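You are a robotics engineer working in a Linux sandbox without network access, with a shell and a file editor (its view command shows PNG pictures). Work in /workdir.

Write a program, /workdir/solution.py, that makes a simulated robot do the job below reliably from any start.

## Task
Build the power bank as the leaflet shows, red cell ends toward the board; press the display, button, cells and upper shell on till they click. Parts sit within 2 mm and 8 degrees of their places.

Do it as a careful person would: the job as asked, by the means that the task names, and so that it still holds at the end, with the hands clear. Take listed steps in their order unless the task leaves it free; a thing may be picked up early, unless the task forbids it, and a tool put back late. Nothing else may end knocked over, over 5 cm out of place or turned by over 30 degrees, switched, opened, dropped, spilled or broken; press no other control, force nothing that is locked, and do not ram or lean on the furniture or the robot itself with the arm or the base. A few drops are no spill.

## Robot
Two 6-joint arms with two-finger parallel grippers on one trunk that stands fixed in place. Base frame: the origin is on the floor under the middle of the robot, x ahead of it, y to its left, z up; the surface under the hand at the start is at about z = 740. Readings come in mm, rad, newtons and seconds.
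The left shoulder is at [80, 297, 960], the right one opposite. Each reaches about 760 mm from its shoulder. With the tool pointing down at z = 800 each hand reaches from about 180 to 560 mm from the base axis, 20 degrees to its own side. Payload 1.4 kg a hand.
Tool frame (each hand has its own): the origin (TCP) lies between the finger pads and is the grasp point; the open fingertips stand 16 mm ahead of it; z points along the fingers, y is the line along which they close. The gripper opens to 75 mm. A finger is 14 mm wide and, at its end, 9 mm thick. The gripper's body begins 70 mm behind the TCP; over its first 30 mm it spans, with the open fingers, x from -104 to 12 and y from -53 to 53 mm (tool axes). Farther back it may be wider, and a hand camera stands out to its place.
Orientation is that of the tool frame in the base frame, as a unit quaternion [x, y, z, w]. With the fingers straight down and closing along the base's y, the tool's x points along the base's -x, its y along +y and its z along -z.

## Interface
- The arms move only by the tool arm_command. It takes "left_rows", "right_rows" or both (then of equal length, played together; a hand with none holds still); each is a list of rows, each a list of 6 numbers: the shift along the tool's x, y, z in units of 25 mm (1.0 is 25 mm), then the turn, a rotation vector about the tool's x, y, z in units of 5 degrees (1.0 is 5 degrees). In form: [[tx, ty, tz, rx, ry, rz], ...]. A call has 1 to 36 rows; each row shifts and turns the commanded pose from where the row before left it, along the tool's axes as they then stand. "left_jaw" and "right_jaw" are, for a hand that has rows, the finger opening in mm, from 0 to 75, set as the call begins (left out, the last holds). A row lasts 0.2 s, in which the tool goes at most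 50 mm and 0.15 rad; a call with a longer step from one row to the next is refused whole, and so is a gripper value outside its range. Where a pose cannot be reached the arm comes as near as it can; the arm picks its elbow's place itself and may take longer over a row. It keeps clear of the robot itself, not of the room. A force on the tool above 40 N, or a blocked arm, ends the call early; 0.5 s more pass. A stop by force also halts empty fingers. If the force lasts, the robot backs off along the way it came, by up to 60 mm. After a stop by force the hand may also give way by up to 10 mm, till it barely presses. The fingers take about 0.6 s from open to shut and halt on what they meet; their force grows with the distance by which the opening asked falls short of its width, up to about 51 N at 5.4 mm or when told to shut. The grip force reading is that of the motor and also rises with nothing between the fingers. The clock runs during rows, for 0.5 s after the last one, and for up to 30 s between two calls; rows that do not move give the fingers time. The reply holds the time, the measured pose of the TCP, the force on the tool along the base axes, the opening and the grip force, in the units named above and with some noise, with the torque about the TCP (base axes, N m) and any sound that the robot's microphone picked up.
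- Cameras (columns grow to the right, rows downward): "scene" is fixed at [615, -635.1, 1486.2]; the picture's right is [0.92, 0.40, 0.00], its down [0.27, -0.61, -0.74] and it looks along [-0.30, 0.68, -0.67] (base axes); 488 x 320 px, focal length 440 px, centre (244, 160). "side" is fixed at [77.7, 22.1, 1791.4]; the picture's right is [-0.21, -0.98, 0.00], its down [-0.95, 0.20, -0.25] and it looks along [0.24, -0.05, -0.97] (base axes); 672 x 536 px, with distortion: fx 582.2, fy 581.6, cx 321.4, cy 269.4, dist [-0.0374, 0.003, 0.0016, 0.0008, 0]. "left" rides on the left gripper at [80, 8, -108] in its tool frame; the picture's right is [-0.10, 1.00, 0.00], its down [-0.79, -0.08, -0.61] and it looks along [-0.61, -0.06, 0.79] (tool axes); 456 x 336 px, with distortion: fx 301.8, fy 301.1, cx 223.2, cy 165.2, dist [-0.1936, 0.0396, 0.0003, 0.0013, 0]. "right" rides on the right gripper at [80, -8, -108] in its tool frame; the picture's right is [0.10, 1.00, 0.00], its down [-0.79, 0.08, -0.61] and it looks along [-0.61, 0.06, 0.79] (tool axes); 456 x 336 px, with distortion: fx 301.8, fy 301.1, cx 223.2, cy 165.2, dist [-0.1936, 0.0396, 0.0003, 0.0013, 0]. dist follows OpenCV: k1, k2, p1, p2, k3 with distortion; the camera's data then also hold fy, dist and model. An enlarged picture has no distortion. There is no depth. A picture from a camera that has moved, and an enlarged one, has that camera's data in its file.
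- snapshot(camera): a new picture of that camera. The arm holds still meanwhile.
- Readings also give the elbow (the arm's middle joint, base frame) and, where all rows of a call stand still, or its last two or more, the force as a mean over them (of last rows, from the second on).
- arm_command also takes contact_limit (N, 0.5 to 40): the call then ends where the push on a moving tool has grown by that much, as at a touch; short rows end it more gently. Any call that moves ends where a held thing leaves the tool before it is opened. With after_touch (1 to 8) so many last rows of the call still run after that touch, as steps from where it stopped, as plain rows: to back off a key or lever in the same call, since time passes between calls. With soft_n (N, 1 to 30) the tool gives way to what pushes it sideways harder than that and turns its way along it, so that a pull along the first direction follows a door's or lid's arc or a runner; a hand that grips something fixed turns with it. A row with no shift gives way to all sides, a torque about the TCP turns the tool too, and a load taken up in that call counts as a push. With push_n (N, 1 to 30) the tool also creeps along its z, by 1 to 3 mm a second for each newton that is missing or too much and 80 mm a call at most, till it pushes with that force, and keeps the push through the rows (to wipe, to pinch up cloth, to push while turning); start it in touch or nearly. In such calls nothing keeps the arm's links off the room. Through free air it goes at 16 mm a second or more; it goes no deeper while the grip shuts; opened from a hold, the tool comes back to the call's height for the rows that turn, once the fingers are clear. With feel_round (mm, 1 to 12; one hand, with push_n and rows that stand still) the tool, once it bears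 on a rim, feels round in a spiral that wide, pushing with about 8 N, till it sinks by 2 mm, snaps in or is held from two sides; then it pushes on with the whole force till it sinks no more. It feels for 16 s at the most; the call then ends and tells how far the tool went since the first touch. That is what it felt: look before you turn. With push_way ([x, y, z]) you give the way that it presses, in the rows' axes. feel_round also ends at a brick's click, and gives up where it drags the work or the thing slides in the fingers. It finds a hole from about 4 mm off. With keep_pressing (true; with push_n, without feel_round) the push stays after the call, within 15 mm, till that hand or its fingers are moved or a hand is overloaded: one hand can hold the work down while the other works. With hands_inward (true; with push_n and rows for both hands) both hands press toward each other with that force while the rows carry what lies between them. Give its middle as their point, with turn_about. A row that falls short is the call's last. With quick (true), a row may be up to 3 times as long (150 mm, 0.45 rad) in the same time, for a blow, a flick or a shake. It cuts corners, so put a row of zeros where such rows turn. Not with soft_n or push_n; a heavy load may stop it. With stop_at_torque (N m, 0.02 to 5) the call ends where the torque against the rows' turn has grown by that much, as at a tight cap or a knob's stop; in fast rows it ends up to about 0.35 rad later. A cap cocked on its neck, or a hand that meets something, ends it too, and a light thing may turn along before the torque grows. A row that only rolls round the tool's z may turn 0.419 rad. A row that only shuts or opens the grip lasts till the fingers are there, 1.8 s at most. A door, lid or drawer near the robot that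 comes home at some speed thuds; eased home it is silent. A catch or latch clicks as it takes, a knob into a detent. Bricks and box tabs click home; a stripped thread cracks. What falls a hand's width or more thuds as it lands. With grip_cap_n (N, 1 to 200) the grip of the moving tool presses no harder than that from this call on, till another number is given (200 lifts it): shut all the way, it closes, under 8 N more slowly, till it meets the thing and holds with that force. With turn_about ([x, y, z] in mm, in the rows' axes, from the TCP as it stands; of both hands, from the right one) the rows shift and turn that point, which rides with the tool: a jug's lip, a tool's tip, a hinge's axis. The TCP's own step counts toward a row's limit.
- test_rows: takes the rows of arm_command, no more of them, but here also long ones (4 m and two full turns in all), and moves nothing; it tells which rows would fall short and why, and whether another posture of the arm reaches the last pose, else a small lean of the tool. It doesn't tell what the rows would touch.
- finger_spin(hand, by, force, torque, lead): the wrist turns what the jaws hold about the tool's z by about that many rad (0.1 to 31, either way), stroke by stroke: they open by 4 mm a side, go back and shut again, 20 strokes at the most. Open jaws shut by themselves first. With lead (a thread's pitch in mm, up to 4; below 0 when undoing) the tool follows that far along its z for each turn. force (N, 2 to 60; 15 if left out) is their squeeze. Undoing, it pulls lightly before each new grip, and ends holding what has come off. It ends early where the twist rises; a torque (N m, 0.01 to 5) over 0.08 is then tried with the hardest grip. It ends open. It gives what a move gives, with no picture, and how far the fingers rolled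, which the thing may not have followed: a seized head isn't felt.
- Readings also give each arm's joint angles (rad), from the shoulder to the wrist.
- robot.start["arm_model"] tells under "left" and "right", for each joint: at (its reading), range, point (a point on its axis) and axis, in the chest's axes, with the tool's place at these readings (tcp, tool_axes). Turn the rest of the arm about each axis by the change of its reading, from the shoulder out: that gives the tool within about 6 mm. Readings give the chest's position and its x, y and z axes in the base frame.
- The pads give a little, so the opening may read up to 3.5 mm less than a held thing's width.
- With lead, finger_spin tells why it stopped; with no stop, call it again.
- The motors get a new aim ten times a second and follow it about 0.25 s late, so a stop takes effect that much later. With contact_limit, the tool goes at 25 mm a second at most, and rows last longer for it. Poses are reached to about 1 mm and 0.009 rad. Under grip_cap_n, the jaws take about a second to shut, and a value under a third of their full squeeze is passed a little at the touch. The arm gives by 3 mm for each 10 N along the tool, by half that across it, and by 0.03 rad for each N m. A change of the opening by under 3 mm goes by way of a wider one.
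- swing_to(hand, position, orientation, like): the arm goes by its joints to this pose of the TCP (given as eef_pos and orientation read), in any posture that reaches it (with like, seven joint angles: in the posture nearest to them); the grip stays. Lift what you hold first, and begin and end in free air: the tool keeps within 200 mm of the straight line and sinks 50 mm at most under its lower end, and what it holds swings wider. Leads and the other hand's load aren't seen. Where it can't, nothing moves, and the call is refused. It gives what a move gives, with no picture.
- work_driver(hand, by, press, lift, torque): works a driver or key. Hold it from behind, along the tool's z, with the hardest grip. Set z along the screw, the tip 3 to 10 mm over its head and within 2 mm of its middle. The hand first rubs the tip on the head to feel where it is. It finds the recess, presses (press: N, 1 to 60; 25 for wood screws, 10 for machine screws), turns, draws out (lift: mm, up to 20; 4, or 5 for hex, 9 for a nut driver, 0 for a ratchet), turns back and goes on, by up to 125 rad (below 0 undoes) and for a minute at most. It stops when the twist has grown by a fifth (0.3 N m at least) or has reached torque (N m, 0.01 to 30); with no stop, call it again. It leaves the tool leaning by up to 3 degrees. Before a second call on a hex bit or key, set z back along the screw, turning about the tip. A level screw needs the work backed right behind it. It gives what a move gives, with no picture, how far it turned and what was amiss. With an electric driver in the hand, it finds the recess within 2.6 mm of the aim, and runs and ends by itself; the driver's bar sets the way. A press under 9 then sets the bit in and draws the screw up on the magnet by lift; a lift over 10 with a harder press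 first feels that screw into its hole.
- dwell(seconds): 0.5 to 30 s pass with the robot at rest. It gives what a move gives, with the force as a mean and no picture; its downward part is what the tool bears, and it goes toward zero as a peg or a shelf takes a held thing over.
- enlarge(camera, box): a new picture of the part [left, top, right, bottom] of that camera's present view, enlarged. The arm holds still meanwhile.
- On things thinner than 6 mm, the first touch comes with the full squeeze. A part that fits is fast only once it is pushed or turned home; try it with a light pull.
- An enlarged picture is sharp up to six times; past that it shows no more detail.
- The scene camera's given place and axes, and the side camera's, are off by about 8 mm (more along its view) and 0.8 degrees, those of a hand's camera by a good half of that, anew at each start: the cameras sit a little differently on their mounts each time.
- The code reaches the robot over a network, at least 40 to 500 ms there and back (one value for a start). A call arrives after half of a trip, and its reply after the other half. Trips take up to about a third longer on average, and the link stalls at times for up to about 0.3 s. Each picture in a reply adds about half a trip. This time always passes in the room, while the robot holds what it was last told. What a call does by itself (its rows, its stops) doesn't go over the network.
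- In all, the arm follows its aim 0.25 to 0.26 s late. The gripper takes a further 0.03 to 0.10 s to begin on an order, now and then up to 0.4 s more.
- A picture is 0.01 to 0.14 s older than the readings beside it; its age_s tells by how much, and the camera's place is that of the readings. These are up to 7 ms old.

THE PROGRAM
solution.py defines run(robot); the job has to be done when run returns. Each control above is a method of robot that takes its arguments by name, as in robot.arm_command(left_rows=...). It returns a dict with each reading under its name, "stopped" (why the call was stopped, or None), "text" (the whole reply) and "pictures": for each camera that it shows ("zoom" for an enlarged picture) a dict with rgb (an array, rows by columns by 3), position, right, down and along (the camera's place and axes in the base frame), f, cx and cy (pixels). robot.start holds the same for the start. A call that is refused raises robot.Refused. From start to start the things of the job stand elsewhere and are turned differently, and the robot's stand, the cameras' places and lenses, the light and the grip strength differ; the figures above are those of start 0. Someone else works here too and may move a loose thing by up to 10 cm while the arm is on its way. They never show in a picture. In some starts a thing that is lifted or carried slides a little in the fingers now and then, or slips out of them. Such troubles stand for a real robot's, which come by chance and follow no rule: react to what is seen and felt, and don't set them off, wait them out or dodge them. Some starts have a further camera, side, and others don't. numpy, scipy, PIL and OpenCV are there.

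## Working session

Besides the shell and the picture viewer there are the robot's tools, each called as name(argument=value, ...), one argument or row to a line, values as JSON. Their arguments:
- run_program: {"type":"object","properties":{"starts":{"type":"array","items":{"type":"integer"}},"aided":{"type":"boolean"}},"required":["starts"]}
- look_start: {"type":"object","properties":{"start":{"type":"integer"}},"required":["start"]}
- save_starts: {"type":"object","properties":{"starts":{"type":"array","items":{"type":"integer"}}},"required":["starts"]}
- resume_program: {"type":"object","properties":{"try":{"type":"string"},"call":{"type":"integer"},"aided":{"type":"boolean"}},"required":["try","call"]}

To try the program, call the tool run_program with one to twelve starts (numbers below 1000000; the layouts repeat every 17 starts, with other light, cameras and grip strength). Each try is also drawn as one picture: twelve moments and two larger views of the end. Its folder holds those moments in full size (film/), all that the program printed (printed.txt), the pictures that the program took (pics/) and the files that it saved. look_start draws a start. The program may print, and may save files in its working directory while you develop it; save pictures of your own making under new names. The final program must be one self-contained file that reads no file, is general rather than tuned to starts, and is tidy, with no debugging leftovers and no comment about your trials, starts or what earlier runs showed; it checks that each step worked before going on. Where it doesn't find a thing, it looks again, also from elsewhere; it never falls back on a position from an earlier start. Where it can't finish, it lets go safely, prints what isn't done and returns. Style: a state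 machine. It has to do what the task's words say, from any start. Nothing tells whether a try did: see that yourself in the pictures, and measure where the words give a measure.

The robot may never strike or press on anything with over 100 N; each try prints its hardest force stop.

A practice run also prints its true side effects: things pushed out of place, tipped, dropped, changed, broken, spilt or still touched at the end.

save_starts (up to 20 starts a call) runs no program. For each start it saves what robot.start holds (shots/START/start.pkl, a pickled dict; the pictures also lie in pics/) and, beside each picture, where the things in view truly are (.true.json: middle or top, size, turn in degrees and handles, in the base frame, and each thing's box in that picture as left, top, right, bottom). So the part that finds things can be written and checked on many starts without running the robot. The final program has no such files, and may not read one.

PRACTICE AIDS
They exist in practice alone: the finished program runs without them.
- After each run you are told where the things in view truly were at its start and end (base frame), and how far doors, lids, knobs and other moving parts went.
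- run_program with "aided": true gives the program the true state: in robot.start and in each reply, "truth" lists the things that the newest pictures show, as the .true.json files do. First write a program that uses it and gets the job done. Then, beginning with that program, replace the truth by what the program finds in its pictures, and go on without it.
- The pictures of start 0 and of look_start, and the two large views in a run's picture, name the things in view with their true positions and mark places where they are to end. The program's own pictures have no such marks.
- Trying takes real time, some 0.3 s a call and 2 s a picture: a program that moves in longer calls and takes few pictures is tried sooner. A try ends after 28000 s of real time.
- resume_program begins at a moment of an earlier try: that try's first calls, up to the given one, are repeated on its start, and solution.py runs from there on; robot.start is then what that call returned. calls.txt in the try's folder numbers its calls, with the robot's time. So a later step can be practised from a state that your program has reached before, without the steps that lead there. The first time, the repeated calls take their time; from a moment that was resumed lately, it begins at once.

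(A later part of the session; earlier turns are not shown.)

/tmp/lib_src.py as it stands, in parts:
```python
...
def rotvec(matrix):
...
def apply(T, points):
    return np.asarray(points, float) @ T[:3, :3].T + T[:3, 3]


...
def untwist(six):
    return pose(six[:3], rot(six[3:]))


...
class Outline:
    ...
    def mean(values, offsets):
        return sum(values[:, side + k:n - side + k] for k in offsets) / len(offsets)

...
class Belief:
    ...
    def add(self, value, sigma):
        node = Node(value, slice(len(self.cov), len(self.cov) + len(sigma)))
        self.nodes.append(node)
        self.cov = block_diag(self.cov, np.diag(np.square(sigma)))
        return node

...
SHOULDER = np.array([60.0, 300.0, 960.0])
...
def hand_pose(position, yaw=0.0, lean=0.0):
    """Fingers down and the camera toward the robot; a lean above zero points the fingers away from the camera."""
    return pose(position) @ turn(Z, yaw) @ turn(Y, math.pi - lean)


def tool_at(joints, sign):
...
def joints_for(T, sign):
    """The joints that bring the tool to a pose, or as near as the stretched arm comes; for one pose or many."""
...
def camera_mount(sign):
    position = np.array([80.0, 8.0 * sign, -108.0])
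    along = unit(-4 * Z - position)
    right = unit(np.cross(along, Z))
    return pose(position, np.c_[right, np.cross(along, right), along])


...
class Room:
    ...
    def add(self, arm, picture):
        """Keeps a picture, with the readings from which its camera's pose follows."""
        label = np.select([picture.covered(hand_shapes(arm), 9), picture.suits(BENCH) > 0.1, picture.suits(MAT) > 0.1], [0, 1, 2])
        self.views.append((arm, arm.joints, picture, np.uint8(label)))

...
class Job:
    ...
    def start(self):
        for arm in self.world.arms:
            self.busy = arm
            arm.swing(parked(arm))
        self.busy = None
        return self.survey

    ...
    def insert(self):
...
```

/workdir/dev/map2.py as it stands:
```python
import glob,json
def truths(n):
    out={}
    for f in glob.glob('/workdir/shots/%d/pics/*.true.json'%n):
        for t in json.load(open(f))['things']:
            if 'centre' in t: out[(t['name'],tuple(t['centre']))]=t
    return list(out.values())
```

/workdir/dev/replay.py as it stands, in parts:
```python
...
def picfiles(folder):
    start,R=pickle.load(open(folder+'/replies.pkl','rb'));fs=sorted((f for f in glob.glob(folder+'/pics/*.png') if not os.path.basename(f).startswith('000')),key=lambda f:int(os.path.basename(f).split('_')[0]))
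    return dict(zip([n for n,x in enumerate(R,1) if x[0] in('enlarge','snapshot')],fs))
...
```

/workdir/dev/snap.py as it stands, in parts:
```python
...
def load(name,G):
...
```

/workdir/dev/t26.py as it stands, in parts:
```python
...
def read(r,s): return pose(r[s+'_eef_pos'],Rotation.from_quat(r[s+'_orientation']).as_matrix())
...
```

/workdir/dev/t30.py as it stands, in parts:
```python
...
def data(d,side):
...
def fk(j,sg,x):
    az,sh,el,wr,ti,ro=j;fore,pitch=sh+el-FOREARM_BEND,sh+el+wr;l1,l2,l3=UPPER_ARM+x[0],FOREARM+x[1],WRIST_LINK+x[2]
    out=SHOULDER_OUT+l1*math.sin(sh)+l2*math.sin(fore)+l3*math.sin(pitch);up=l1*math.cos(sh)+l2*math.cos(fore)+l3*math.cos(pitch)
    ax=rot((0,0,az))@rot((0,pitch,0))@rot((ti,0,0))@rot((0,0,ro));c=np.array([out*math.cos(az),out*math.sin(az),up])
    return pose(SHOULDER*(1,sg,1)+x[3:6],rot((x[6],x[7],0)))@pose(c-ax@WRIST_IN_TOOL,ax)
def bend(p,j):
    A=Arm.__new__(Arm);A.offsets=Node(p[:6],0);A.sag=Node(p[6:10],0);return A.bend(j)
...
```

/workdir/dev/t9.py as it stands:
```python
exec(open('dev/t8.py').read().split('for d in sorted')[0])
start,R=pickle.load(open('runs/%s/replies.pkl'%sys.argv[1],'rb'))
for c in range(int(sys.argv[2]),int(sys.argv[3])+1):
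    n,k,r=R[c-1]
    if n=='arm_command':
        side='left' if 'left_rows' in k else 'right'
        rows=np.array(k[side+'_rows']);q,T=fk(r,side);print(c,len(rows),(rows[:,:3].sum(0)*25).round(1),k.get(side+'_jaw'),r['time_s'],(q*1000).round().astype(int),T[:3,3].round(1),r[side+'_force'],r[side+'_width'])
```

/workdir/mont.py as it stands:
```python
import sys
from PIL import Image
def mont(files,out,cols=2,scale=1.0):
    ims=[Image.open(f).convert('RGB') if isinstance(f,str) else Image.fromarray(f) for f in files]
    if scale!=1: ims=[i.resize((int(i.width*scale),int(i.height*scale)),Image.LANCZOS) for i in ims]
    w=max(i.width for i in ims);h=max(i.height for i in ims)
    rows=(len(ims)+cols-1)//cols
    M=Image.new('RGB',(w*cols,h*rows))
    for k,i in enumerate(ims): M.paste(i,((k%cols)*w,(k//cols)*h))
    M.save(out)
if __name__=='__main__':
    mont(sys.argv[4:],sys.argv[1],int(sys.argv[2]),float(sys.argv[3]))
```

```bash
cd /workdir; python3 - <<'E'
import sys;sys.path.insert(0,'dev')
from map2 import truths
import numpy as np
for t in truths(4):
    c=np.array(t['centre']);print(t['name'],c,t.get('yaw',t.get('turn')),[round(float(np.linalg.norm(c[:2]-(60,s*300)))) for s in(1,-1)])
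print(truths(4)[0])
E
sed -n 455,500p runs/027_start123/notes.txt | cut -c1-200; python3 dev/t9.py 027_start123 574 626 | cut -c1-200; ls shots/4/pics
```

```text
white lower shell [429.  41. 747.] -131.0 [451, 502]
black contact bar [477. -11. 751.] 106.0 [520, 507]
yellow torch module [ 300. -179.  748.] 48.0 [536, 269]
green charger board [458. -85. 747.] -76.0 [554, 452]
blue charge display [649. -68. 747.] 169.0 [695, 633]
red button cap [360. -63. 748.] 35.0 [471, 382]
purple cell [503. 203. 749.] 100.0 [453, 670]
purple cell [700.  50. 752.] 51.0 [687, 729]
purple cell [588. -96. 752.] -108.0 [660, 566]
purple cell [273. -24. 749.] 87.0 [388, 349]
grey upper shell [657. 209. 748.] 147.0 [604, 785]
red banana plug [ 213. -324.  745.] -135.0 [642, 155]
red test lead [ 113. -269.  743.] None [571, 61]
red banana plug [ 168. -369.  745.] -135.0 [678, 128]
leaflet [ 721. -208.  873.] -129.0 [834, 667]
{'name': 'white lower shell', 'centre': [429.0, 41.0, 747.0], 'size': [188.0, 49.0, 15.0], 'yaw': -131.0, 'tilt': 0, 'foot_top_z': [740.0, 755.0], 'box': [56, 47, 210, 163]}
570 REPLY None ['heard: snap']
571 fingertips [0.8 1.5 -0.3 | -0.5 -0.0 -0.2] True
574   see lower shell 0.72 249 [-1.1 0.6 0.7 | 0.1 -0.1 0.1]
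574   see cell 0.99 67 [4.4 -0.1 -6.0 | -0.0 -0.5 0.3]
574 INSPECT cell 2.58 [3.6 -0.1 -4.7 | 0.0 -0.4 0.3] True
574 MOVE cell left r False 55.93
577   see cell 0.83 83 [1.5 -0.9 -1.9 | 0.1 0.1 -1.5]
577   rec cell True 0.78 0.83 83 1.00 [716.1, 36.2, 751.5] [-0.0, -0.0, -1.0]
579   see cell 0.82 84 [0.9 -5.0 -0.6 | -0.0 0.1 -3.2]
579 align 0 3.55 [-2.3 2.8 -2.2 | -2.4 -0.2 -1.6]
581   see cell 0.83 88 [-0.8 -1.7 0.8 | -0.0 -0.0 -0.2]
581 align 1 1.66 [-0.2 1.3 -1.3 | -0.3 -0.0 0.2]
583   see cell 0.88 97 [0.2 0.1 -1.4 | 0.0 -0.1 -0.0]
583 align 2 2.35 [3.0 0.7 -0.5 | -0.1 0.2 0.1]
585   see cell 0.83 92 [0.2 -0.4 -0.2 | 0.0 -0.1 -0.4]
585 align 3 3.32 [7.4 1.7 2.0 | -0.1 0.4 -0.1]
587   see cell 0.82 87 [-0.0 -1.9 1.1 | -0.1 0.1 -0.4]
587 align 4 2.74 [-6.0 -1.4 -1.6 | 0.1 -0.6 0.0]
587 MOVE cell left r False 64.23
590 UNSEEN cell 0.00 0 [0.0 -0.0 0.0 | -0.0 -0.0 0.0]
590   rec cell False -1.00 0.00 0 0.00 [-0.1, 0.0, 0.0] [-0.0, -0.0, -1.0]
597   see lower shell 0.78 219 [-2.3 -3.3 1.8 | -0.2 0.3 0.2]
598   rec cell False 0.70 0.51 23 0.52 [714.0, 34.9, 748.3] [-0.0, -0.0, -1.0]
598   rec cell* False 0.71 0.53 25 0.51 [714.8, 35.2, 747.9] [-0.0, -0.0, -1.0]
599   rec cell False 0.70 0.56 26 0.51 [714.2, 34.9, 748.4] [-0.0, -0.0, -1.0]
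599   rec cell* False 0.70 0.56 26 0.51 [714.2, 34.9, 748.4] [-0.0, -0.0, -1.0]
605   rec cell True 0.85 0.92 94 1.00 [727.7, 30.3, 744.5] [-0.0, -0.0, -1.0]
605   see cell 0.92 94 [2.8 -7.7 -4.6 | 6.4 0.6 -1.9]
605 MOVE cell left r False 74.44
608   see cell 0.90 88 [-1.6 3.2 -0.2 | 0.0 0.2 0.1]
608   rec cell True 0.82 0.88 95 1.00 [718.4, 32.1, 750.8] [-0.0, -0.0, -1.0]
610   see cell 0.94 92 [0.2 1.3 1.4 | -0.0 -0.5 -0.3]
610 align 0 5.77 [-4.8 2.3 2.9 | -0.0 -0.8 -0.5]
612   see cell 0.92 101 [1.2 -0.5 0.3 | -0.0 -0.1 0.1]
612 align 1 3.08 [4.3 -0.4 -0.5 | 0.1 0.8 0.2]
614   see cell 0.93 100 [-0.3 -0.9 1.1 | -0.0 0.0 -0.1]
614 align 2 1.06 [0.2 0.8 0.9 | -0.3 -0.2 -0.1]
617 at grip [-0.7 1.5 0.8 | -0.3 -0.5 -0.1]
619 width 0.00
623 MOVE cell left r False 73.23
626   see cell 0.58 57 [17.3 5.0 3.9 | -0.1 4.9 -4.4]
626   rec cell True 0.80 0.91 83 1.00 [752.8, 44.7, 749.0] [-0.0, -0.0, -1.0]
626   see cell 0.91 83 [0.9 1.4 -0.2 | -2.1 4.8 -5.5]
626 MOVE cell left 0 True inf
628 left offsets [-8.0, -14.0, 13.0, -73.0, 27.0, -20.0] sag [17.7, -34.5, 5.5, -11.1]
628 right offsets [-18.0, 5.0, -12.0, -5.0, 20.0, -33.0] sag [7.3, -18.2, 23.0, -20.4]
576 35 [-14.3 189.7 101.1] 75.0 1303.2 [-433 1154  986  147 -235 -129] [664.1  57.4 796.8] [-6.1, 3.3, 2.2] 75.1
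578 28 [-4.1 -1.8 35.7] None 1310.0 [-415 1405  574  298 -230 -126] [696.4  55.2 774.2] [-10.0, 4.6, 2.0] 75.1
580 28 [-0.2 -3.5  4.4] None 1316.7 [-412 1405  579  290 -190  -91] [696.   52.1 772.8] [-2.0, 0.8, 1.4] 75.1
582 28 [-2.2 -1.4  2.4] None 1323.2 [-412 1407  590  281 -187  -94] [694.7  52.  768.3] [-12.0, 4.9, 1.4] 75.1
584 28 [-3.3 -0.7  1.9] None 1329.7 [-410 1417  588  276 -185  -96] [694.6  53.1 763.2] [-5.9, 2.9, -1.3] 75.1
586 28 [-9.4 -1.9 -0.8] None 1336.2 [-414 1435  506  321 -185  -93] [699.9  47.9 777.4] [2.0, -0.6, -0.5] 75.1
589 11 [ 14.5   7.5 -40.5] 75.0 1350.3 [-415 1091 1133   68 -145  -70] [650.2  62.9 789.8] [-11.9, 4.8, 1.8] 75.1
593 26 [  31.2  215.6 -525.5] None 1357.0 [ -37 -459 1627 1227  -64  -12] [ 295.7  301.4 1141.8] [-0.8, -2.2, -2.9] 75.1
595 19 [193.3 145.1 250.6] 75.0 1361.5 [ 721  220 1787 1082 -355 1794] [255.2   2.1 954.3] [-0.9, -2.4, -0.2] 75.1
601 19 [-187.6 -132.8 -261.5] None 1371.2 [  54 -517 1682 1154   -4   66] [ 296.6 -283.7 1145.6] [-0.1, 0.0, -1.1] 75.1
603 21 [ -63.6 -160.9  379.6] 75.0 1376.1 [-360  733 1272  696  -77  -68] [537.7 130.7 871.7] [-6.9, 2.5, -0.3] 75.1
607 10 [-63.5 -34.6 145.8] 75.0 1391.7 [-398 1147 1023  112 -127  -66] [665.7  65.1 790.4] [-7.5, 2.6, 2.1] 75.1
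609 28 [-3.1 -1.3 32.3] None 1398.6 [-396 1351  702  204 -129  -56] [694.4  55.3 771.5] [-8.5, 3.4, 2.3] 75.1
611 28 [ 2.5 -2.6 -1.2] None 1405.1 [-401 1335  737  213 -131  -51] [686.5  55.6 766.7] [1.3, -0.5, -1.3] 75.1
613 28 [-6.2  0.2  1.8] None 1411.6 [-401 1340  724  204 -138  -54] [690.6  55.  770.1] [5.7, -2.7, -1.3] 75.1
615 1 [0. 0. 0.] 75.0 1412.6 [-401 1340  724  204 -138  -54] [690.6  55.  770.1] [-4.7, 1.9, 0.8] 75.1
616 11 [12.9 -0.8 10.7] None 1415.4 [-400 1370  719  169 -138  -52] [692.6  55.  757.8] [-1.1, 0.3, 0.8] 75.1
617 6 [ 3.7 -0.2  3.1] None 1417.2 [-400 1379  726  157 -138  -54] [691.3  55.4 751. ] [4.4, -2.4, 0.5] 75.1
618 1 [0. 0. 0.] 0.0 1422.4 [-401 1384  716  164 -131  -54] [690.9  53.6 750.5] [-0.9, 0.6, -0.7] 0.0
619 1 [0. 0. 0.] 0.0 1423.1 [-401 1386  716  164 -131  -54] [690.5  53.8 749.2] [-2.6, 0.7, 0.7] 0.0
620 1 [0. 0. 0.] 74.85906525297185 1424.3 [-401 1384  717  162 -131  -54] [691.   53.5 750.4] [-2.2, 0.8, 1.4] 74.6
621 11 [-19.6   1.2 -16.6] None 1427.1 [-400 1344  737  202 -131  -54] [687.1  55.9 762.5] [11.7, -5.8, -2.6] 74.6
622 8 [-10.4   0.6  -8.8] None 1429.3 [-400 1314  740  225 -131  -54] [687.6  55.7 777.4] [17.9, -7.8, -4.5] 74.6
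623 1 [0. 0. 0.] 75.0 1430.0 [-400 1316  742  227 -131  -54] [686.5  56.2 775. ] [9.0, -3.8, -1.7] 74.6
625 9 [ 16.5   1.3 -19.9] 75.0 1442.5 [-408 1131 1047   68 -148  -63] [668.3  60.8 798.3] [-6.4, 2.4, 0.0] 74.6
000_left.json
000_left.png
000_left.true.json
000_right.json
000_right.png
000_right.true.json
000_scene.json
000_scene.png
000_scene.true.json
000_side.json
000_side.png
000_side.true.json
```

```bash
cd /workdir; cat > dev/t31.py <<'E'
"""t31.py RUNS: compare arm fault models against the true places"""
exec(open('/workdir/dev/t30.py').read().split("def fit(")[0])
def model(p,j,sg):
    T=fk(j+bend(p,j),sg,p[16:24])
    return T@untwist(p[25:31])@camera_mount(sg)@untwist(p[10:16])
def fit(D,sg,extra):
    def err(p): return np.array([apply(model(p,j,sg),l*(1+p[24]))-c for j,l,c,_,_ in D])
    sig=np.r_[.025,.025,.025,.04,.04,.045,.02,.02,.02,.03,3.5,3.5,5,.005,.005,.005,np.full(15,1e-7)]
    for k,v in extra.items(): sig[k[0]:k[1]]=v
    r=least_squares(lambda u:np.r_[err(u*sig).ravel()/2,u],np.zeros(31),loss='soft_l1')
    ld=0.5*np.linalg.slogdet(r.jac.T@r.jac)[1]
    return r.x*sig,r.cost+ld,err(r.x*sig)
M=dict(none={},base={(19,22):12},toolrot={(28,31):.05},tool={(28,31):.05,(25,28):5},toolonly={(28,31):.05,(25,28):3,(0,6):.01},toolshift={(25,28):12},both={(28,31):.05,(19,22):12})
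tot={k:0 for k in M}
for pat in sys.argv[1:]:
  for d in sorted(glob.glob('/workdir/runs/'+pat)):
   for side in('left','right'):
    D=data(d,side);sg=1 if side=='left' else -1
    D=D[::1+len(D)//45]
    print(d[-12:],side,len(D),'belief err',np.mean([x[4]-x[2] for x in D],0).round(1))
    for name,ex in M.items():
        p,c,e=fit(D,sg,ex);tot[name]+=c;print('  %-9s cost %.0f'%(name,c),e.std(0).round(1),(p[:10]*1e3).round().astype(int),p[10:13].round(),*[(p[a:b]*(1 if v>1 else 1e3)).round().astype(int).tolist() for (a,b),v in ex.items() if a])
print({k:round(v) for k,v in tot.items()})
E
time python3 dev/t31.py 027_start123 027_start125 027_start120 2>&1 | cut -c1-170
```

```text
027_start123 left 37 belief err [16.1 -3.3 -1.1]
  none      cost 146 [3.6 4.2 4.4] [  13  -23  103 -122   45  -16    9  -88   93    6] [ -3.  13. -24.]
  base      cost 90 [3.4 1.5 2.8] [ 16  -3  15 -88  34 -21  -9   0  24  13] [ -2.   3. -16.] [-19, 1, -6]
  toolrot   cost 149 [3.6 4.6 3.9] [  16  -22  108 -121   51  -17   15 -128  121    6] [ -4.  13. -24.] [-18, -9, 4]
  tool      cost 146 [3.6 4.6 3.9] [  16  -20  108 -122   51  -11   15 -127  112    7] [-1.  1. -8.] [-18, -9, -2] [1, -3, -21]
  toolonly  cost 159 [3.7 4.3 4. ] [  14   -2   80  -99   49   -1    9 -138  135    3] [ -2.   8. -19.] [-13, -14, -11] [-1, -2, -8]
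  toolshift cost 143 [3.6 4.3 4.4] [  14  -19  103 -124   46  -14   10  -90   76    8] [-0.  0. -2.] [4, -4, -26]
  both      cost 92 [3.4 1.5 2.7] [ 18   4   8 -84  34 -17 -12   0  21   8] [ -2.   4. -16.] [0, -19, -2] [-19, 1, -5]
027_start123 right 34 belief err [11.3 -7.9 -0.9]
  none      cost 50 [1.9 1.2 1.4] [ 12  -8  -2  -1  15 -28  11 -25  77  -2] [-2.  1. -1.]
  base      cost 51 [1.8 1.2 1.1] [  7  -3 -16   5  16 -34   8 -21  44   1] [-2.  3. -3.] [-4, 0, -6]
  toolrot   cost 54 [1.9 1.3 1.4] [ 12  -6  -5   1  15 -22   8 -22  75  -4] [-2.  1. -1.] [-4, -7, -7]
  tool      cost 55 [1.9 1.3 1.4] [ 12  -5  -5   1  15 -16   8 -22  73  -4] [-1.  0. -0.] [-4, -7, -11] [-1, -2, -1]
  toolonly  cost 50 [1.9 1.3 1.4] [ 11  -5  -5   1  14  -2   8 -23  72  -5] [-2.  1. -1.] [-4, -7, -26] [-1, -1, -1]
  toolshift cost 53 [1.9 1.2 1.4] [ 12  -7  -2  -1  15 -27  11 -25  75  -2] [-0.  0. -0.] [-1, -2, -1]
  both      cost 54 [1.8 1.2 1.1] [  6   1 -21   8  17 -25   4 -15  39  -5] [-2.  4. -4.] [-5, -9, -11] [-4, 1, -6]
027_start125 left 42 belief err [  4.8 -10.7  -0.6]
  none      cost 110 [3.  3.3 3. ] [ 12  -7  24 -39  53 -27  12 -38   4  13] [1. 1. 3.]
  base      cost 75 [2.2 1.6 2.2] [ 10  22 -38 -24  53 -32  -1   6  -9  -9] [-1.  1. 10.] [-14, 7, 0]
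  toolrot   cost 113 [3.1 3.3 2.9] [ 11  -4  19 -36  51 -10   8 -35   8  12] [1. 2. 3.] [5, -13, -18]
  tool      cost 114 [3.1 3.3 2.9] [ 12  -4  20 -36  52 -12   9 -36   7  12] [0. 1. 1.] [4, -13, -16] [-2, 0, 0]
  toolonly  cost 115 [3.2 3.4 2.9] [ 10   2   9 -29  49  -1   3 -28   8   9] [0. 1. 2.] [7, -15, -28] [-1, 0, 0]
  toolshift cost 113 [3.  3.3 3. ] [ 12  -8  26 -40  53 -27  13 -39   4  12] [0. 0. 0.] [-3, 1, 1]
  both      cost 78 [2.3 1.6 2.1] [ 10  24 -43 -20  53 -20  -4   7  -7  -9] [-1.  1. 10.] [0, -12, -11] [-14, 7, 0]
027_start125 right 26 belief err [ -1.6 -12.9   0.3]
  none      cost 50 [1.7 2.3 1.2] [ -2  30 -57  81  26  24 -11  43  22 -35] [3. 3. 1.]
  base      cost 44 [1.7 1.2 1.3] [ 9  0 -9 68 27 31 -1  7 38 -2] [ 3.  3. -5.] [13, -1, -4]
  toolrot   cost 53 [1.7 2.1 1.2] [ -1  38 -67  86  31  23 -19  56  16 -34] [4. 3. 0.] [-14, -1, 2]
  tool      cost 54 [1.7 2.2 1.2] [ -1  38 -66  86  30  16 -17  50  16 -36] [1. 1. 0.] [-14, -1, 8] [-2, 3, -1]
  toolonly  cost 57 [1.7 2.7 1.3] [ -3   5 -25  63  24   2   5  37  21 -47] [2. 3. 3.] [-5, 9, 19] [-2, 2, 0]
  toolshift cost 52 [1.7 2.4 1.2] [ -3  30 -55  81  24  21  -7  34  21 -38] [0. 0. 0.] [-3, 4, -2]
  both      cost 47 [1.7 1.1 1.2] [  9   4 -11  69  30  25  -5  11  36  -3] [ 3.  3. -5.] [-10, 2, 5] [13, 0, -3]
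027_start120 left 26 belief err [-3.7 -5.6 -0.2]
  none      cost 48 [1.7 2.1 1.4] [ 14   4 -28  46   5 -27   2  19   9 -25] [ 0.  1. -0.]
  base      cost 44 [1.3 1.3 1.1] [  4  -7  -5  43  10 -31  12  -8  15 -13] [ 1.  4. -2.] [8, 4, -2]
  toolrot   cost 51 [1.5 2.  1.6] [ 15   1 -28  47   7 -12   2  24  10 -40] [-0.  1.  0.] [-2, -19, -11]
  tool      cost 52 [1.5 2.  1.6] [ 15   2 -28  47   7 -11   2  24   9 -38] [-0.  0.  0.] [-2, -19, -12] [-1, 0, -1]
  toolonly  cost 50 [1.5 2.  1.6] [ 14  -3 -20  40   6  -1   4  25   6 -39] [-0.  1.  0.] [-3, -17, -23] [-1, 0, 0]
  toolshift cost 51 [1.7 2.1 1.4] [ 14   5 -28  45   5 -27   2  18   9 -22] [ 0.  0. -0.] [-1, 0, -1]
  both      cost 48 [1.2 1.3 1.1] [  5  -9  -6  44  11 -13  11  -5  14 -20] [ 0.  4. -2.] [-1, -10, -16] [7, 3, -2]
027_start120 right 20 belief err [-3.5 -3.4 -0.1]
  none      cost 34 [1.6 1.  1.1] [-11 -12  28  -6  -1  25  13  -2   2  -8] [0. 1. 1.]
  base      cost 35 [1.  1.  1.1] [  0 -27  11  19  -7  30  22  -6   0   5] [2. 1. 1.] [6, -5, -9]
  toolrot   cost 35 [1.5 0.8 1.2] [-8  2 14  2  3 15  0 -1  6 -8] [ 1.  1. -0.] [-22, -18, 9]
  tool      cost 36 [1.5 0.8 1.1] [-8  2 15  0  3 12  1 -1  5 -8] [ 0.  1. -0.] [-22, -17, 11] [-1, 1, -1]
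  toolonly  cost 31 [1.5 0.9 1.2] [-7  3 10  4  4  1 -1  2  6 -6] [ 1.  1. -0.] [-21, -19, 24] [0, 1, 0]
  toolshift cost 36 [1.5 1.  1.2] [-11 -13  32  -9  -1  23  14  -3   1  -9] [0. 0. 0.] [-3, 1, -1]
  both      cost 37 [1.1 0.9 1.1] [-2 -9  2 18 -2 19  8 -4  3  0] [ 2.  1. -0.] [-14, -15, 8] [3, -3, -7]
{'none': 438, 'base': 338, 'toolrot': 454, 'tool': 457, 'toolonly': 463, 'toolshift': 450, 'both': 357}
real	3m44.863s
user	3m46.080s
sys	0m0.742s
```

```bash
cd /workdir; cat > dev/t32.py <<'E'
exec(open('/workdir/dev/lib.py').read())
for d in sorted(glob.glob('/workdir/runs/027*')):
    st,R=pickle.load(open(d+'/replies.pkl','rb'))
    for side,sg in(('left',1),('right',-1)):
        E=[];EL=[]
        for n,k,r in R:
            if isinstance(r,dict) and side+'_joint angles' in r:
                a=r[side+'_joint angles'];j=np.array([-sg*a[0],a[1],a[3],a[4],sg*(math.pi/2-a[5]),-sg*a[6]])
                T=tool_at(j,sg);E.append(np.r_[np.array(r[side+'_eef_pos'])-T[:3,3],1e3*rotvec(T[:3,:3].T@Rotation.from_quat(r[side+'_orientation']).as_matrix())])
                e=SHOULDER*(1,sg,1)+np.array([math.cos(j[0]),math.sin(j[0]),0])*(20+264*math.sin(j[1]))+Z*264*math.cos(j[1])
                EL.append(np.array(r[side+'_elbow'])-e)
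        E=np.array(E);print(d[-3:],side[0],E.mean(0).round(1),E.std(0).round(1),np.mean(EL,0).round(1),np.std(EL,0).round(1))
    print('   chest',st['chest position'])
import pprint
pprint.pprint(st['arm_model']['left'],width=200,compact=True)
E
python3 dev/t32.py | cut -c1-200
```

```text
120 l [ 0.  -0.   0.1  0.1 -0.1 -0.2] [0.6 0.7 0.6 1.6 1.5 1.3] [-0.1  0.1 -0.3] [1.4 1.8 1.7]
120 r [-0.  -0.   0.  -0.  -0.   0.1] [0.6 0.6 0.6 1.4 1.4 1.2] [-0.2  0.5  0.2] [1.6 1.9 1.6]
   chest [0.3, -0.1, 960.2]
121 l [ 0.   0.3  0.1  0.  -0.1 -0.3] [0.7 0.7 0.6 1.4 1.6 1.2] [-0.5 -0.7 -0.2] [1.3 1.4 1. ]
121 r [ 0.1 -0.   0.1 -0.2  0.1  0.3] [0.6 0.7 0.8 1.3 1.4 1.4] [-0.  -0.1 -0.4] [1.8 1.5 1.4]
   chest [0.5, -0.5, 959.5]
122 l [ 0.1 -0.   0.  -0.1 -0.   0.1] [0.6 0.6 0.6 1.5 1.4 1.4] [-0.  -0.2 -0.1] [1.5 1.5 1.5]
122 r [ 0.   0.3  0.   0.1 -0.3  0.1] [0.7 0.8 0.5 1.5 1.2 1.1] [-0.1  0.5 -0.5] [1.  1.  1.4]
   chest [-0.9, -0.5, 960.8]
123 l [ 0.1 -0.1  0.  -0.1 -0.3  0.1] [0.6 0.6 0.7 1.4 1.4 1.2] [-0.7 -0.6  0.7] [2.3 1.9 1.8]
123 r [ 0.1  0.   0.   0.2 -0.2 -0. ] [0.7 0.6 0.7 1.3 1.4 1.3] [-0.1 -0.1 -0.6] [1.5 1.4 1.6]
   chest [-0.5, 0.0, 959.2]
125 l [ 0.1  0.  -0.  -0.  -0.   0. ] [0.7 0.7 0.6 1.4 1.5 1.4] [ 0.3  0.  -0. ] [1.5 1.6 1.4]
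125 r [-0.3  0.   0.2 -0.2  0.   0.2] [0.7 0.5 0.6 1.7 1.2 1.1] [0.3 0.8 0.4] [1.2 1.8 1.3]
   chest [-0.2, -0.5, 959.8]
128 l [ 0.1 -0.  -0.1  0.1 -0.   0. ] [0.6 0.6 0.6 1.2 1.5 1.3] [-0.3 -1.   0.1] [1.7 2.4 1.5]
128 r [ 0.1 -0.1  0.  -0.  -0.3  0.3] [0.6 0.6 0.6 1.5 1.5 1.3] [ 0.1  0.5 -0.1] [1.3 1.7 1.8]
   chest [0.3, -0.9, 960.3]
129 l [-0.  -0.  -0.  -0.2 -0.2  0. ] [0.7 0.6 0.6 1.3 1.5 1.3] [-0.2  0.3  0.4] [1.4 1.5 1.6]
129 r [ 0.1  0.  -0.  -0.3  0.7 -0. ] [0.6 0.6 0.7 1.4 1.6 1.1] [ 0.  -0.2 -0.2] [1.4 1.7 1.1]
   chest [-0.9, 0.5, 959.9]
130 l [ 0.   0.1  0.   0.  -0.1  0.2] [0.6 0.6 0.6 1.5 1.3 1.3] [-0.1  0.2  0.1] [1.4 1.2 1.3]
130 r [ 0.  -0.  -0.   0.1 -0.3 -0.1] [0.6 0.6 0.7 1.5 1.6 1.4] [ 0.2 -0.1 -0.1] [1.4 1.2 1.4]
   chest [0.3, -0.2, 960.5]
131 l [-0.  -0.1  0.   0.4 -0.3  0.5] [0.7 0.7 0.6 1.7 1.5 1.3] [ 0.1 -0.2  0.6] [1.3 1.4 1.5]
131 r [ 0.1 -0.  -0.   0.1 -0.3  0.2] [0.7 0.6 0.6 1.5 1.6 1.4] [-0.1 -0.1  0.1] [1.3 1.5 1.2]
   chest [-0.2, 0.3, 960.1]
132 l [-0.1 -0.1 -0.1  0.5  0.2  0.1] [0.6 0.6 0.5 1.3 1.5 1.3] [-0.2 -0.8  0.3] [1.2 1.6 1.2]
132 r [-0.1 -0.   0.1 -0.4 -0.  -0.2] [0.7 0.7 0.6 1.5 1.4 1.2] [-0.2 -0.1 -0.2] [1.4 1.4 1.5]
   chest [-1.2, 0.3, 960.3]
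133 l [ 0.1  0.  -0.  -0.2  0.1 -0.2] [0.6 0.8 0.6 1.3 1.4 1.4] [-0.2  0.  -0.2] [1.7 1.5 1.4]
133 r [ 0.1 -0.   0.2 -0.  -0.   0.1] [0.6 0.6 0.7 1.3 1.3 1.3] [-0.3 -0.2  0.5] [1.5 1.5 1.8]
   chest [-0.1, 1.6, 960.3]
{'at': [0.47927, 0.18151, 0.0, 1.44967, 1.49871, 1.58144, 0.47927],
 'axis': [[0.0, 0.0, -1.0], [0.4611, 0.8874, 0.0], [0.0, 0.0, 0.0], [0.4611, 0.8874, 0.0], [0.4611, 0.8874, 0.0], [0.8873, -0.461, 0.0117], [-0.0153, -0.0041, 0.9999]],
 'point': [[60.0, 300.0, -40.9], [77.7, 290.8, 0.0], [77.7, 290.8, 0.0], [120.0, 268.8, 259.7], [340.3, 154.4, 304.8], [376.1, 135.8, 231.2], [341.6, 154.1, 195.5]],
 'range': [[-2.58309, 3.01942], [-1.53589, 2.05949], [0.0, 0.0], [0.03491, 3.05433], [-1.53589, 1.53589], [0.03491, 3.10669], [-2.05949, 2.05949]],
 'slides': [False, False, False, False, False, False, False],
 'tcp': [299.6, 154.7, 63.8],
 'tool_axes': [[-0.9999, -0.0001, -0.0154], [-0.0002, 1.0, 0.0041], [0.0153, 0.0041, -0.9999]]}
```

```bash
cd /workdir; cat > dev/t33.py <<'E'
"""t33.py: fit offsets + base shift per layout and arm, save"""
exec(open('/workdir/dev/t31.py').read().split("M=dict")[0])
out=[];seen=set()
part=int(sys.argv[1])
for d in sorted(glob.glob('/workdir/runs/027*'))+sorted(glob.glob('/workdir/runs/024*')):
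    L=int(re.search(r'start(\d+)',d)[1])%17
    if L in seen: continue
    seen.add(L)
    side=('left','right')[part]
    D=data(d,side);sg=1 if side=='left' else -1
    D=D[::1+len(D)//50]
    p,c,e=fit(D,sg,{(19,22):15})
    st=pickle.load(open(d+'/replies.pkl','rb'))[0];a=st[side+'_joint angles']
    j0=np.array([-sg*a[0],a[1],a[3],a[4],sg*(math.pi/2-a[5]),-sg*a[6]])
    print(L,side[0],len(D),'cost %.0f'%c,e.std(0).round(1),(p[:10]*1e3).round().astype(int),p[10:13].round(),p[19:22].round(),flush=True)
    out.append((L,sg,p,j0,D))
pickle.dump(out,open('/tmp/t33_%d.pkl'%part,'wb'))
E
export OMP_NUM_THREADS=1 OPENBLAS_NUM_THREADS=1; (python3 dev/t33.py 0 > /tmp/a0 2>&1 &  python3 dev/t33.py 1 > /tmp/a1 2>&1; wait); cat /tmp/a0 /tmp/a1 | cut -c1-170
```

```text
1 l 26 cost 45 [1.3 1.3 1.1] [  4  -7  -5  43  10 -31  12  -9  15 -13] [ 1.  4. -2.] [ 8.  4. -2.]
2 l 25 cost 44 [1.5 0.9 1.9] [ -5  -9   9  -1 -11  16   7  -4  10  -1] [2. 2. 0.] [ 1.  0. -5.]
3 l 43 cost 72 [1.5 1.  2.7] [ 14  -5   5   2  35  68  14 -10  26   1] [-1.  2. -2.] [ 2. -0. -3.]
4 l 37 cost 90 [3.4 1.5 2.8] [ 16  -3  15 -88  34 -21  -9   0  24  13] [ -2.   3. -16.] [-19.   1.  -7.]
6 l 42 cost 75 [2.2 1.6 2.2] [ 10  22 -38 -24  53 -32  -1   6  -9  -9] [-1.  1. 10.] [-14.   7.  -0.]
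9 l 35 cost 145 [ 7.1 11.   1.6] [ 10  16 -33 -68  32  36   0  -8   2 -27] [-3.  3. -6.] [-25.   1.  -1.]
10 l 40 cost 68 [1.7 1.4 2.1] [ -7   1  -5  72 -45  61   2  -4   8  -1] [-4.  0. -6.] [15. -7. -9.]
11 l 26 cost 49 [1.5 1.3 1.7] [  6 -21   7 -29   7  40   7  -6  11   4] [-3.  9.  5.] [-10.  -3. -12.]
12 l 33 cost 61 [2.3 1.5 1.9] [ -6 -15  -6  58 -41 -23  11  16   3 -27] [-4.  1. -3.] [10. -3. -6.]
13 l 10 cost 36 [2.4 2.5 3.2] [-19   2   0   5 -23  70   6   1   4  -1] [ 0. -1. -3.] [5. 4. 0.]
14 l 34 cost 71 [2.5 2.4 2.1] [ -4  -6 -21  35  14  16   8 -25  -1 -27] [ 1.  1. -5.] [-1.  3. -8.]
15 l 37 cost 64 [1.4 1.7 1.7] [  5 -20   3  62  13 -46  12  -8  17  23] [ 0. -2.  1.] [13.  2. -9.]
16 l 40 cost 58 [1.7 1.  1.5] [ 1 -6 -1  2 10 11  5 -4 29  2] [-2. -1. -2.] [ 1.  1. -7.]
0 l 43 cost 72 [1.8 1.7 1.8] [ 10  -2  -8  93  28  22  13 -11   6 -17] [ 4.  6. -0.] [18.  1. -9.]
5 l 26 cost 87 [ 3.4 11.9  2.2] [   3   -9   16   63   47 -109    3   16   14  -11] [ 1. -1. -4.] [20. 11. -3.]
7 l 35 cost 96 [2.1 6.1 1.9] [  6 -42  22  44  33  21  10   1  24  34] [ 5.  0. -3.] [ 13.   5. -15.]
8 l 38 cost 70 [2.2 1.5 2.2] [  6  -9  -6 -14  17 -18   4 -17  27   0] [ 3.  1. -3.] [-6.  3. -8.]
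1 r 20 cost 35 [1.  1.  1.1] [  0 -28  10  21  -7  30  23  -6   0   6] [2. 1. 1.] [  6.  -5. -10.]
2 r 39 cost 55 [0.9 1.2 1.8] [ -2  -4  -1  21  -3  15   8 -13  10  -8] [-2. -7. -7.] [ 4. -3. -4.]
3 r 26 cost 60 [2.4 1.4 2.8] [-3 -5 11 51 17 19 -3 38  6 -3] [-0. -2. -8.] [15.  4. -7.]
4 r 34 cost 51 [1.8 1.2 1.1] [  7  -4 -16   5  16 -34   8 -21  43   1] [-2.  3. -3.] [-4.  0. -6.]
6 r 26 cost 44 [1.7 1.2 1.3] [ 9  0 -9 69 27 31 -1  6 37 -2] [ 3.  3. -5.] [13. -1. -4.]
9 r 31 cost 44 [0.9 0.9 1.1] [  5 -24  27  84  22  -3   8  10   9  -6] [2. 3. 0.] [24.  3. -7.]
10 r 22 cost 36 [0.8 0.9 1. ] [ 4 -3 -8 31 -7 28  8 -2  1  4] [-5.  2. 10.] [ 7. -4. -6.]
11 r 42 cost 52 [1.1 1.2 1.1] [ -3   4 -19  -3   4 -12   3 -10  14  15] [-3. -1. -8.] [-7.  1. -4.]
12 r 33 cost 48 [1.2 1.1 1.1] [  2  -7  -7 -48   3  -3   9 -12  32  12] [ 3. -1. -0.] [-14.  -1.  -2.]
13 r 35 cost 68 [1.8 1.9 2. ] [ 13 -11  -5  80  20 -46  14 -25  26   2] [ 2. -1. -7.] [ 16.   2. -10.]
14 r 27 cost 44 [1.1 1.1 1.7] [ 10  -4  -8 -24  35 -64   3  -4  14 -11] [ 1.  1. -6.] [-8.  6. -3.]
15 r 20 cost 35 [0.9 0.9 1.2] [-16 -14 -12  -9 -44  27   1  17   3   8] [ 1.  2. -5.] [-7. -4. -6.]
16 r 27 cost 40 [0.8 0.9 1. ] [ -3 -12   8  47 -18  39  10 -10   6 -20] [ 4.  0. -5.] [11. -2. -6.]
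0 r 12 cost 32 [1.7 1.3 2.1] [  0 -13  -6 -12 -18 -14  11   1   2   5] [-1.  0.  3.] [-5. -3. -7.]
5 r 41 cost 68 [2.3 1.4 2.2] [ -1   4  -9 -32  27  34   3 -10   9  -5] [0. 4. 4.] [-10.   4.  -4.]
7 r 28 cost 49 [0.9 1.7 1.2] [  3  -1  -1   9 -18  -6   3 -12   7   4] [-6.  1.  4.] [  4.  -3. -10.]
8 r 24 cost 43 [1.1 1.  1.5] [  8 -21  12  22  15 -12  13  -2   9   2] [-1. -2. -4.] [ 8. -3. -8.]
```

```bash
cd /workdir; cat > dev/t34.py <<'E'
exec(open('/workdir/dev/t30.py').read().split("def fit(")[0])
O=pickle.load(open('/tmp/t33_0.pkl','rb'))+pickle.load(open('/tmp/t33_1.pkl','rb'))
def res(ref,use_sag=True):
    R=[]
    for L,sg,p,j0,D in O:
        j=j0 if ref is None else joints_for(hand_pose((ref[0],ref[1]*sg,ref[2])),sg)
        b=bend(p,j) if use_sag else p[:6]
        R.append((p[19:22]+(tool_at(j+b,sg)-tool_at(j,sg))[:3,3])*(1,sg,1))
    return np.array(R)
for ref in (None,(300,300,955),(300,300,800),(400,300,760),(400,200,760),(400,100,760),(400,0,760),(300,200,850)):
  for s in(0,1):
    R=res(ref,s);print(ref,s,R.mean(0).round(1),R.std(0).round(1))
P=np.array([o[2] for o in O]);print((P[:,:10].mean(0)*1e3).round(),(P[:,:10].std(0)*1e3).round(),P[:,10:13].mean(0).round(1),P[:,10:13].std(0).round(1),(P[:,13:16].mean(0)*1e3).round(1))
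E
python3 dev/t34.py
```

```text
None 0 [-1.3  0.4 -2.6] [2.2 5.1 3.3]
None 1 [-1.2  0.3 -2.3] [2.1 5.2 3.3]
(300, 300, 955) 0 [-0.8  0.6 -3. ] [1.7 1.6 3.3]
(300, 300, 955) 1 [-0.7  0.6 -2.5] [1.8 1.6 3.4]
(300, 300, 800) 0 [ 0.7  0.6 -3.1] [1.7 1.6 2.9]
(300, 300, 800) 1 [ 0.9  0.6 -2.7] [1.7 1.6 3. ]
(400, 300, 760) 0 [ 1.   0.7 -2.4] [1.5 1.3 2.9]
(400, 300, 760) 1 [ 0.8  0.7 -2.4] [1.5 1.3 2.9]
(400, 200, 760) 0 [ 0.9  1.1 -2.2] [1.3 3.1 2.9]
(400, 200, 760) 1 [ 0.7  1.1 -2.4] [1.3 3.1 2.8]
(400, 100, 760) 0 [ 0.8  1.5 -1.9] [1.8 5.3 2.9]
(400, 100, 760) 1 [ 0.6  1.6 -2.4] [1.7 5.4 2.7]
(400, 0, 760) 0 [ 0.8  1.9 -1.4] [3.  6.8 3.1]
(400, 0, 760) 1 [ 0.5  2.1 -2.4] [2.7 6.9 2.7]
(300, 200, 850) 0 [ 0.2  1.4 -2.9] [1.5 4.4 3. ]
(300, 200, 850) 1 [ 0.4  1.3 -2.5] [1.6 4.3 3.1]
[ 2. -8. -2. 17.  8.  3.  7. -4. 13. -2.] [ 8. 12. 14. 43. 25. 38.  6. 12. 12. 13.] [-0.1  1.1 -2.3] [2.7 2.7 5.1] [-8.4  0.7  0.6]
```

```bash
cd /workdir; rm -f tmp/*; cat dev/ov.py; cd dev; python3 ov.py 027_start123 577 581 587 590 608 614 626 && ls ../tmp
```

```text
import sys,glob;sys.path.insert(0,'/workdir')
from mont import mont
import os
for f in glob.glob('/workdir/tmp/*'):os.remove(f)
d=glob.glob('/workdir/runs/%s'%sys.argv[1])[0]
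from replay import picfiles
fs=[f for c in sys.argv[2:] for f in (sorted(glob.glob('%s/m%03d_*'%(d,int(c)))) or [picfiles(d)[int(c)]])]
mont(fs,'/workdir/tmp/a.png',min(4,len(fs)),1)
a.png
```

View /workdir/tmp/a.png

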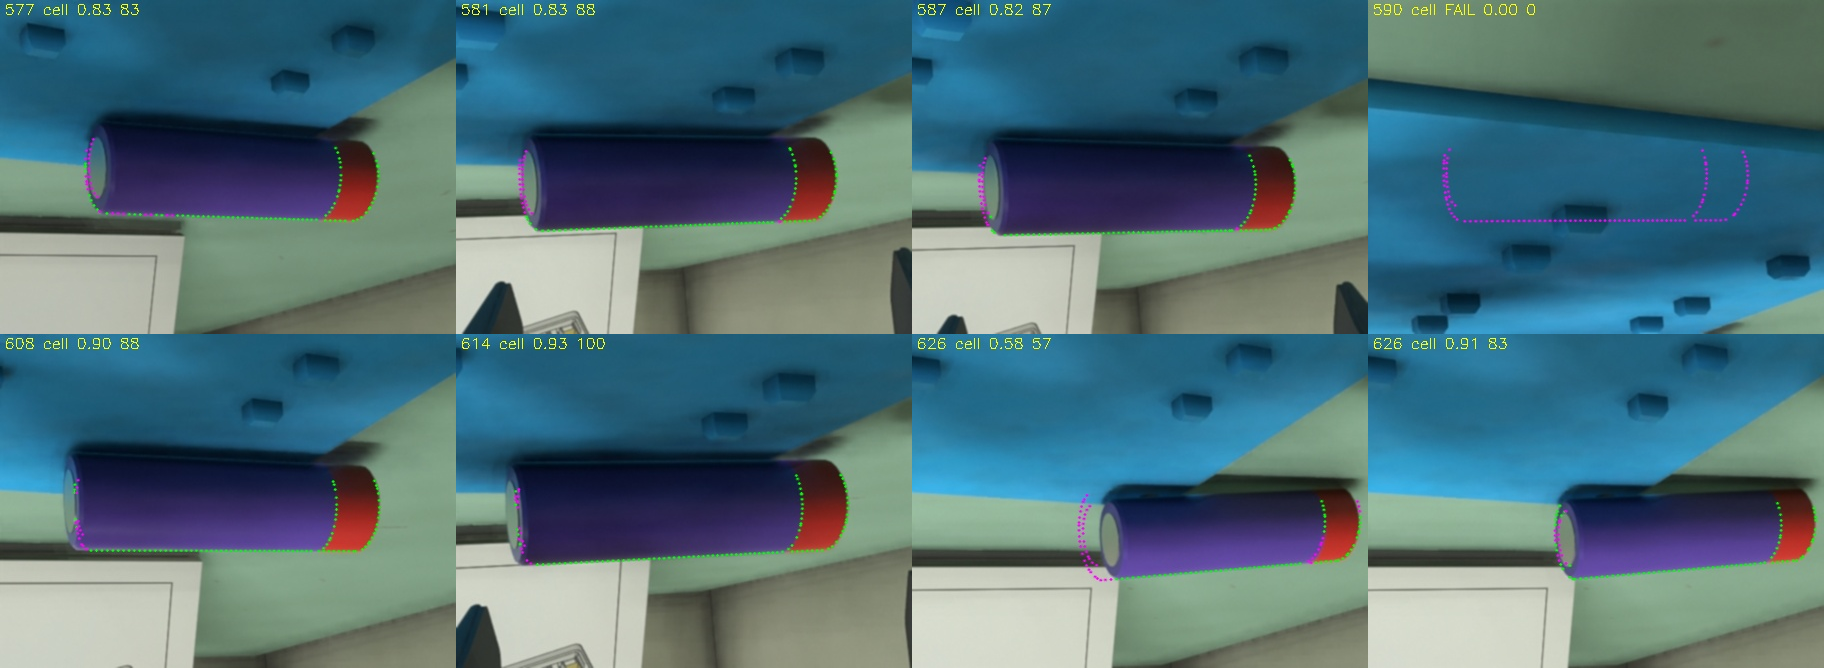

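```bash
cd /workdir; python3 - <<'E'
import pickle,numpy as np
np.set_printoptions(precision=2,suppress=True)
st,R=pickle.load(open('runs/027_start123/replies.pkl','rb'))
for c in range(586,593):
    n,k,r=R[c-1]
    print(c,n,{a:(b if 'rows' not in a else len(b)) for a,b in k.items()})
    for cam,p in r.get('pictures',{}).items(): print('   ',cam,{a:b for a,b in p.items()})
    if n=='arm_command': print(r['text'][:100],r['left_eef_pos'],r['left_orientation']); print(np.array(k['left_rows'])[:12])
E
```

```text
586 arm_command {'left_rows': 28}
time_s: 1336.2
left_eef_pos: [699.7, 47.8, 777.0]
left_orientation: [0.106, 0.896, -0.026, 0.431]
le [699.7, 47.8, 777.0] [0.106, 0.896, -0.026, 0.431]
[[-0.67  0.36 -0.45  0.23  0.12  0.37]
 [ 0.03 -0.02  0.02 -0.01 -0.   -0.01]
 [ 0.04 -0.71 -0.11 -0.42 -0.09 -0.58]
 [ 0.03  0.01  0.03  0.01  0.    0.01]
 [-0.01  0.64  0.17  0.38  0.09  0.53]
 [ 0.03 -0.02  0.02 -0.01 -0.   -0.01]
 [ 0.04 -0.58 -0.09 -0.34 -0.08 -0.48]
 [ 0.03  0.01  0.03  0.01  0.    0.01]
 [-0.    0.51  0.14  0.31  0.07  0.43]
 [ 0.03 -0.02  0.02 -0.01 -0.   -0.01]
 [ 0.04 -0.46 -0.06 -0.27 -0.06 -0.38]
 [ 0.03  0.01  0.03  0.01 -0.    0.01]]
587 enlarge {'camera': 'left', 'box': [139, 22, 308, 147]}
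    zoom {'position': array([570.1,  85.2, 783.7]), 'right': array([0.27, 0.96, 0.12]), 'down': array([-0.01, -0.12,  0.99]), 'along': array([ 0.96, -0.27, -0.03]), 'f': 746.2, 'cx': 227.7, 'cy': 379.0, 'age_s': 0.096}
588 test_rows {'left_rows': 14}
589 arm_command {'left_rows': 11, 'left_jaw': 75.0}
time_s: 1350.3
left_eef_pos: [650.2, 63.8, 789.7]
left_orientation: [0.126, 0.901, -0.035, 0.414]
le [650.2, 63.8, 789.7] [0.126, 0.901, -0.035, 0.414]
[[-0.57  0.09 -0.34 -0.01 -0.08  0.  ]
 [ 0.45 -0.19 -0.54  0.03  0.01  0.04]
 [ 0.44 -0.19 -0.54  0.03  0.01  0.04]
 [ 0.39 -0.13 -0.46  0.07  0.01  0.06]
 [ 0.26 -0.06 -0.3   0.07  0.02  0.06]
 [ 0.16  0.01 -0.17  0.07  0.02  0.05]
 [ 0.06  0.08 -0.05  0.07  0.02  0.05]
 [-0.06  0.17  0.1   0.08  0.02  0.04]
 [-0.55  0.51  0.69  0.09  0.02  0.03]
 [-0.    0.    0.    0.    0.   -0.  ]
 [ 0.    0.    0.    0.    0.    0.  ]]
590 enlarge {'camera': 'left', 'box': [159, 37, 294, 137]}
    zoom {'position': array([522.7, 105.2, 801.3]), 'right': array([0.31, 0.94, 0.12]), 'down': array([ 0.02, -0.13,  0.99]), 'along': array([ 0.95, -0.31, -0.06]), 'f': 946.4, 'cx': 217.2, 'cy': 422.7, 'age_s': 0.118}
591 enlarge {'camera': 'left', 'box': [0, 0, 456, 336]}
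    zoom {'position': array([523.7, 106.1, 800.8]), 'right': array([0.31, 0.94, 0.12]), 'down': array([ 0.02, -0.13,  0.99]), 'along': array([ 0.95, -0.31, -0.06]), 'f': 242.8, 'cx': 223.6, 'cy': 164.0, 'age_s': 0.106}
592 test_rows {'left_rows': 25}
```

```bash
cd /workdir; rm -f tmp/*; cd dev; python3 ov.py 027_start123 591 && python3 - <<'E'
import sys;sys.path.insert(0,'/workdir')
from mont import mont
from replay import picfiles
P=picfiles('/workdir/runs/027_start123')
print([P[c] for c in (587,590,591)])
mont([P[c] for c in (587,590,591)],'/workdir/tmp/a.png',3,1.3)
E
```

```text
['/workdir/runs/027_start123/pics/647_zoom.png', '/workdir/runs/027_start123/pics/650_zoom.png', '/workdir/runs/027_start123/pics/651_zoom.png']
```

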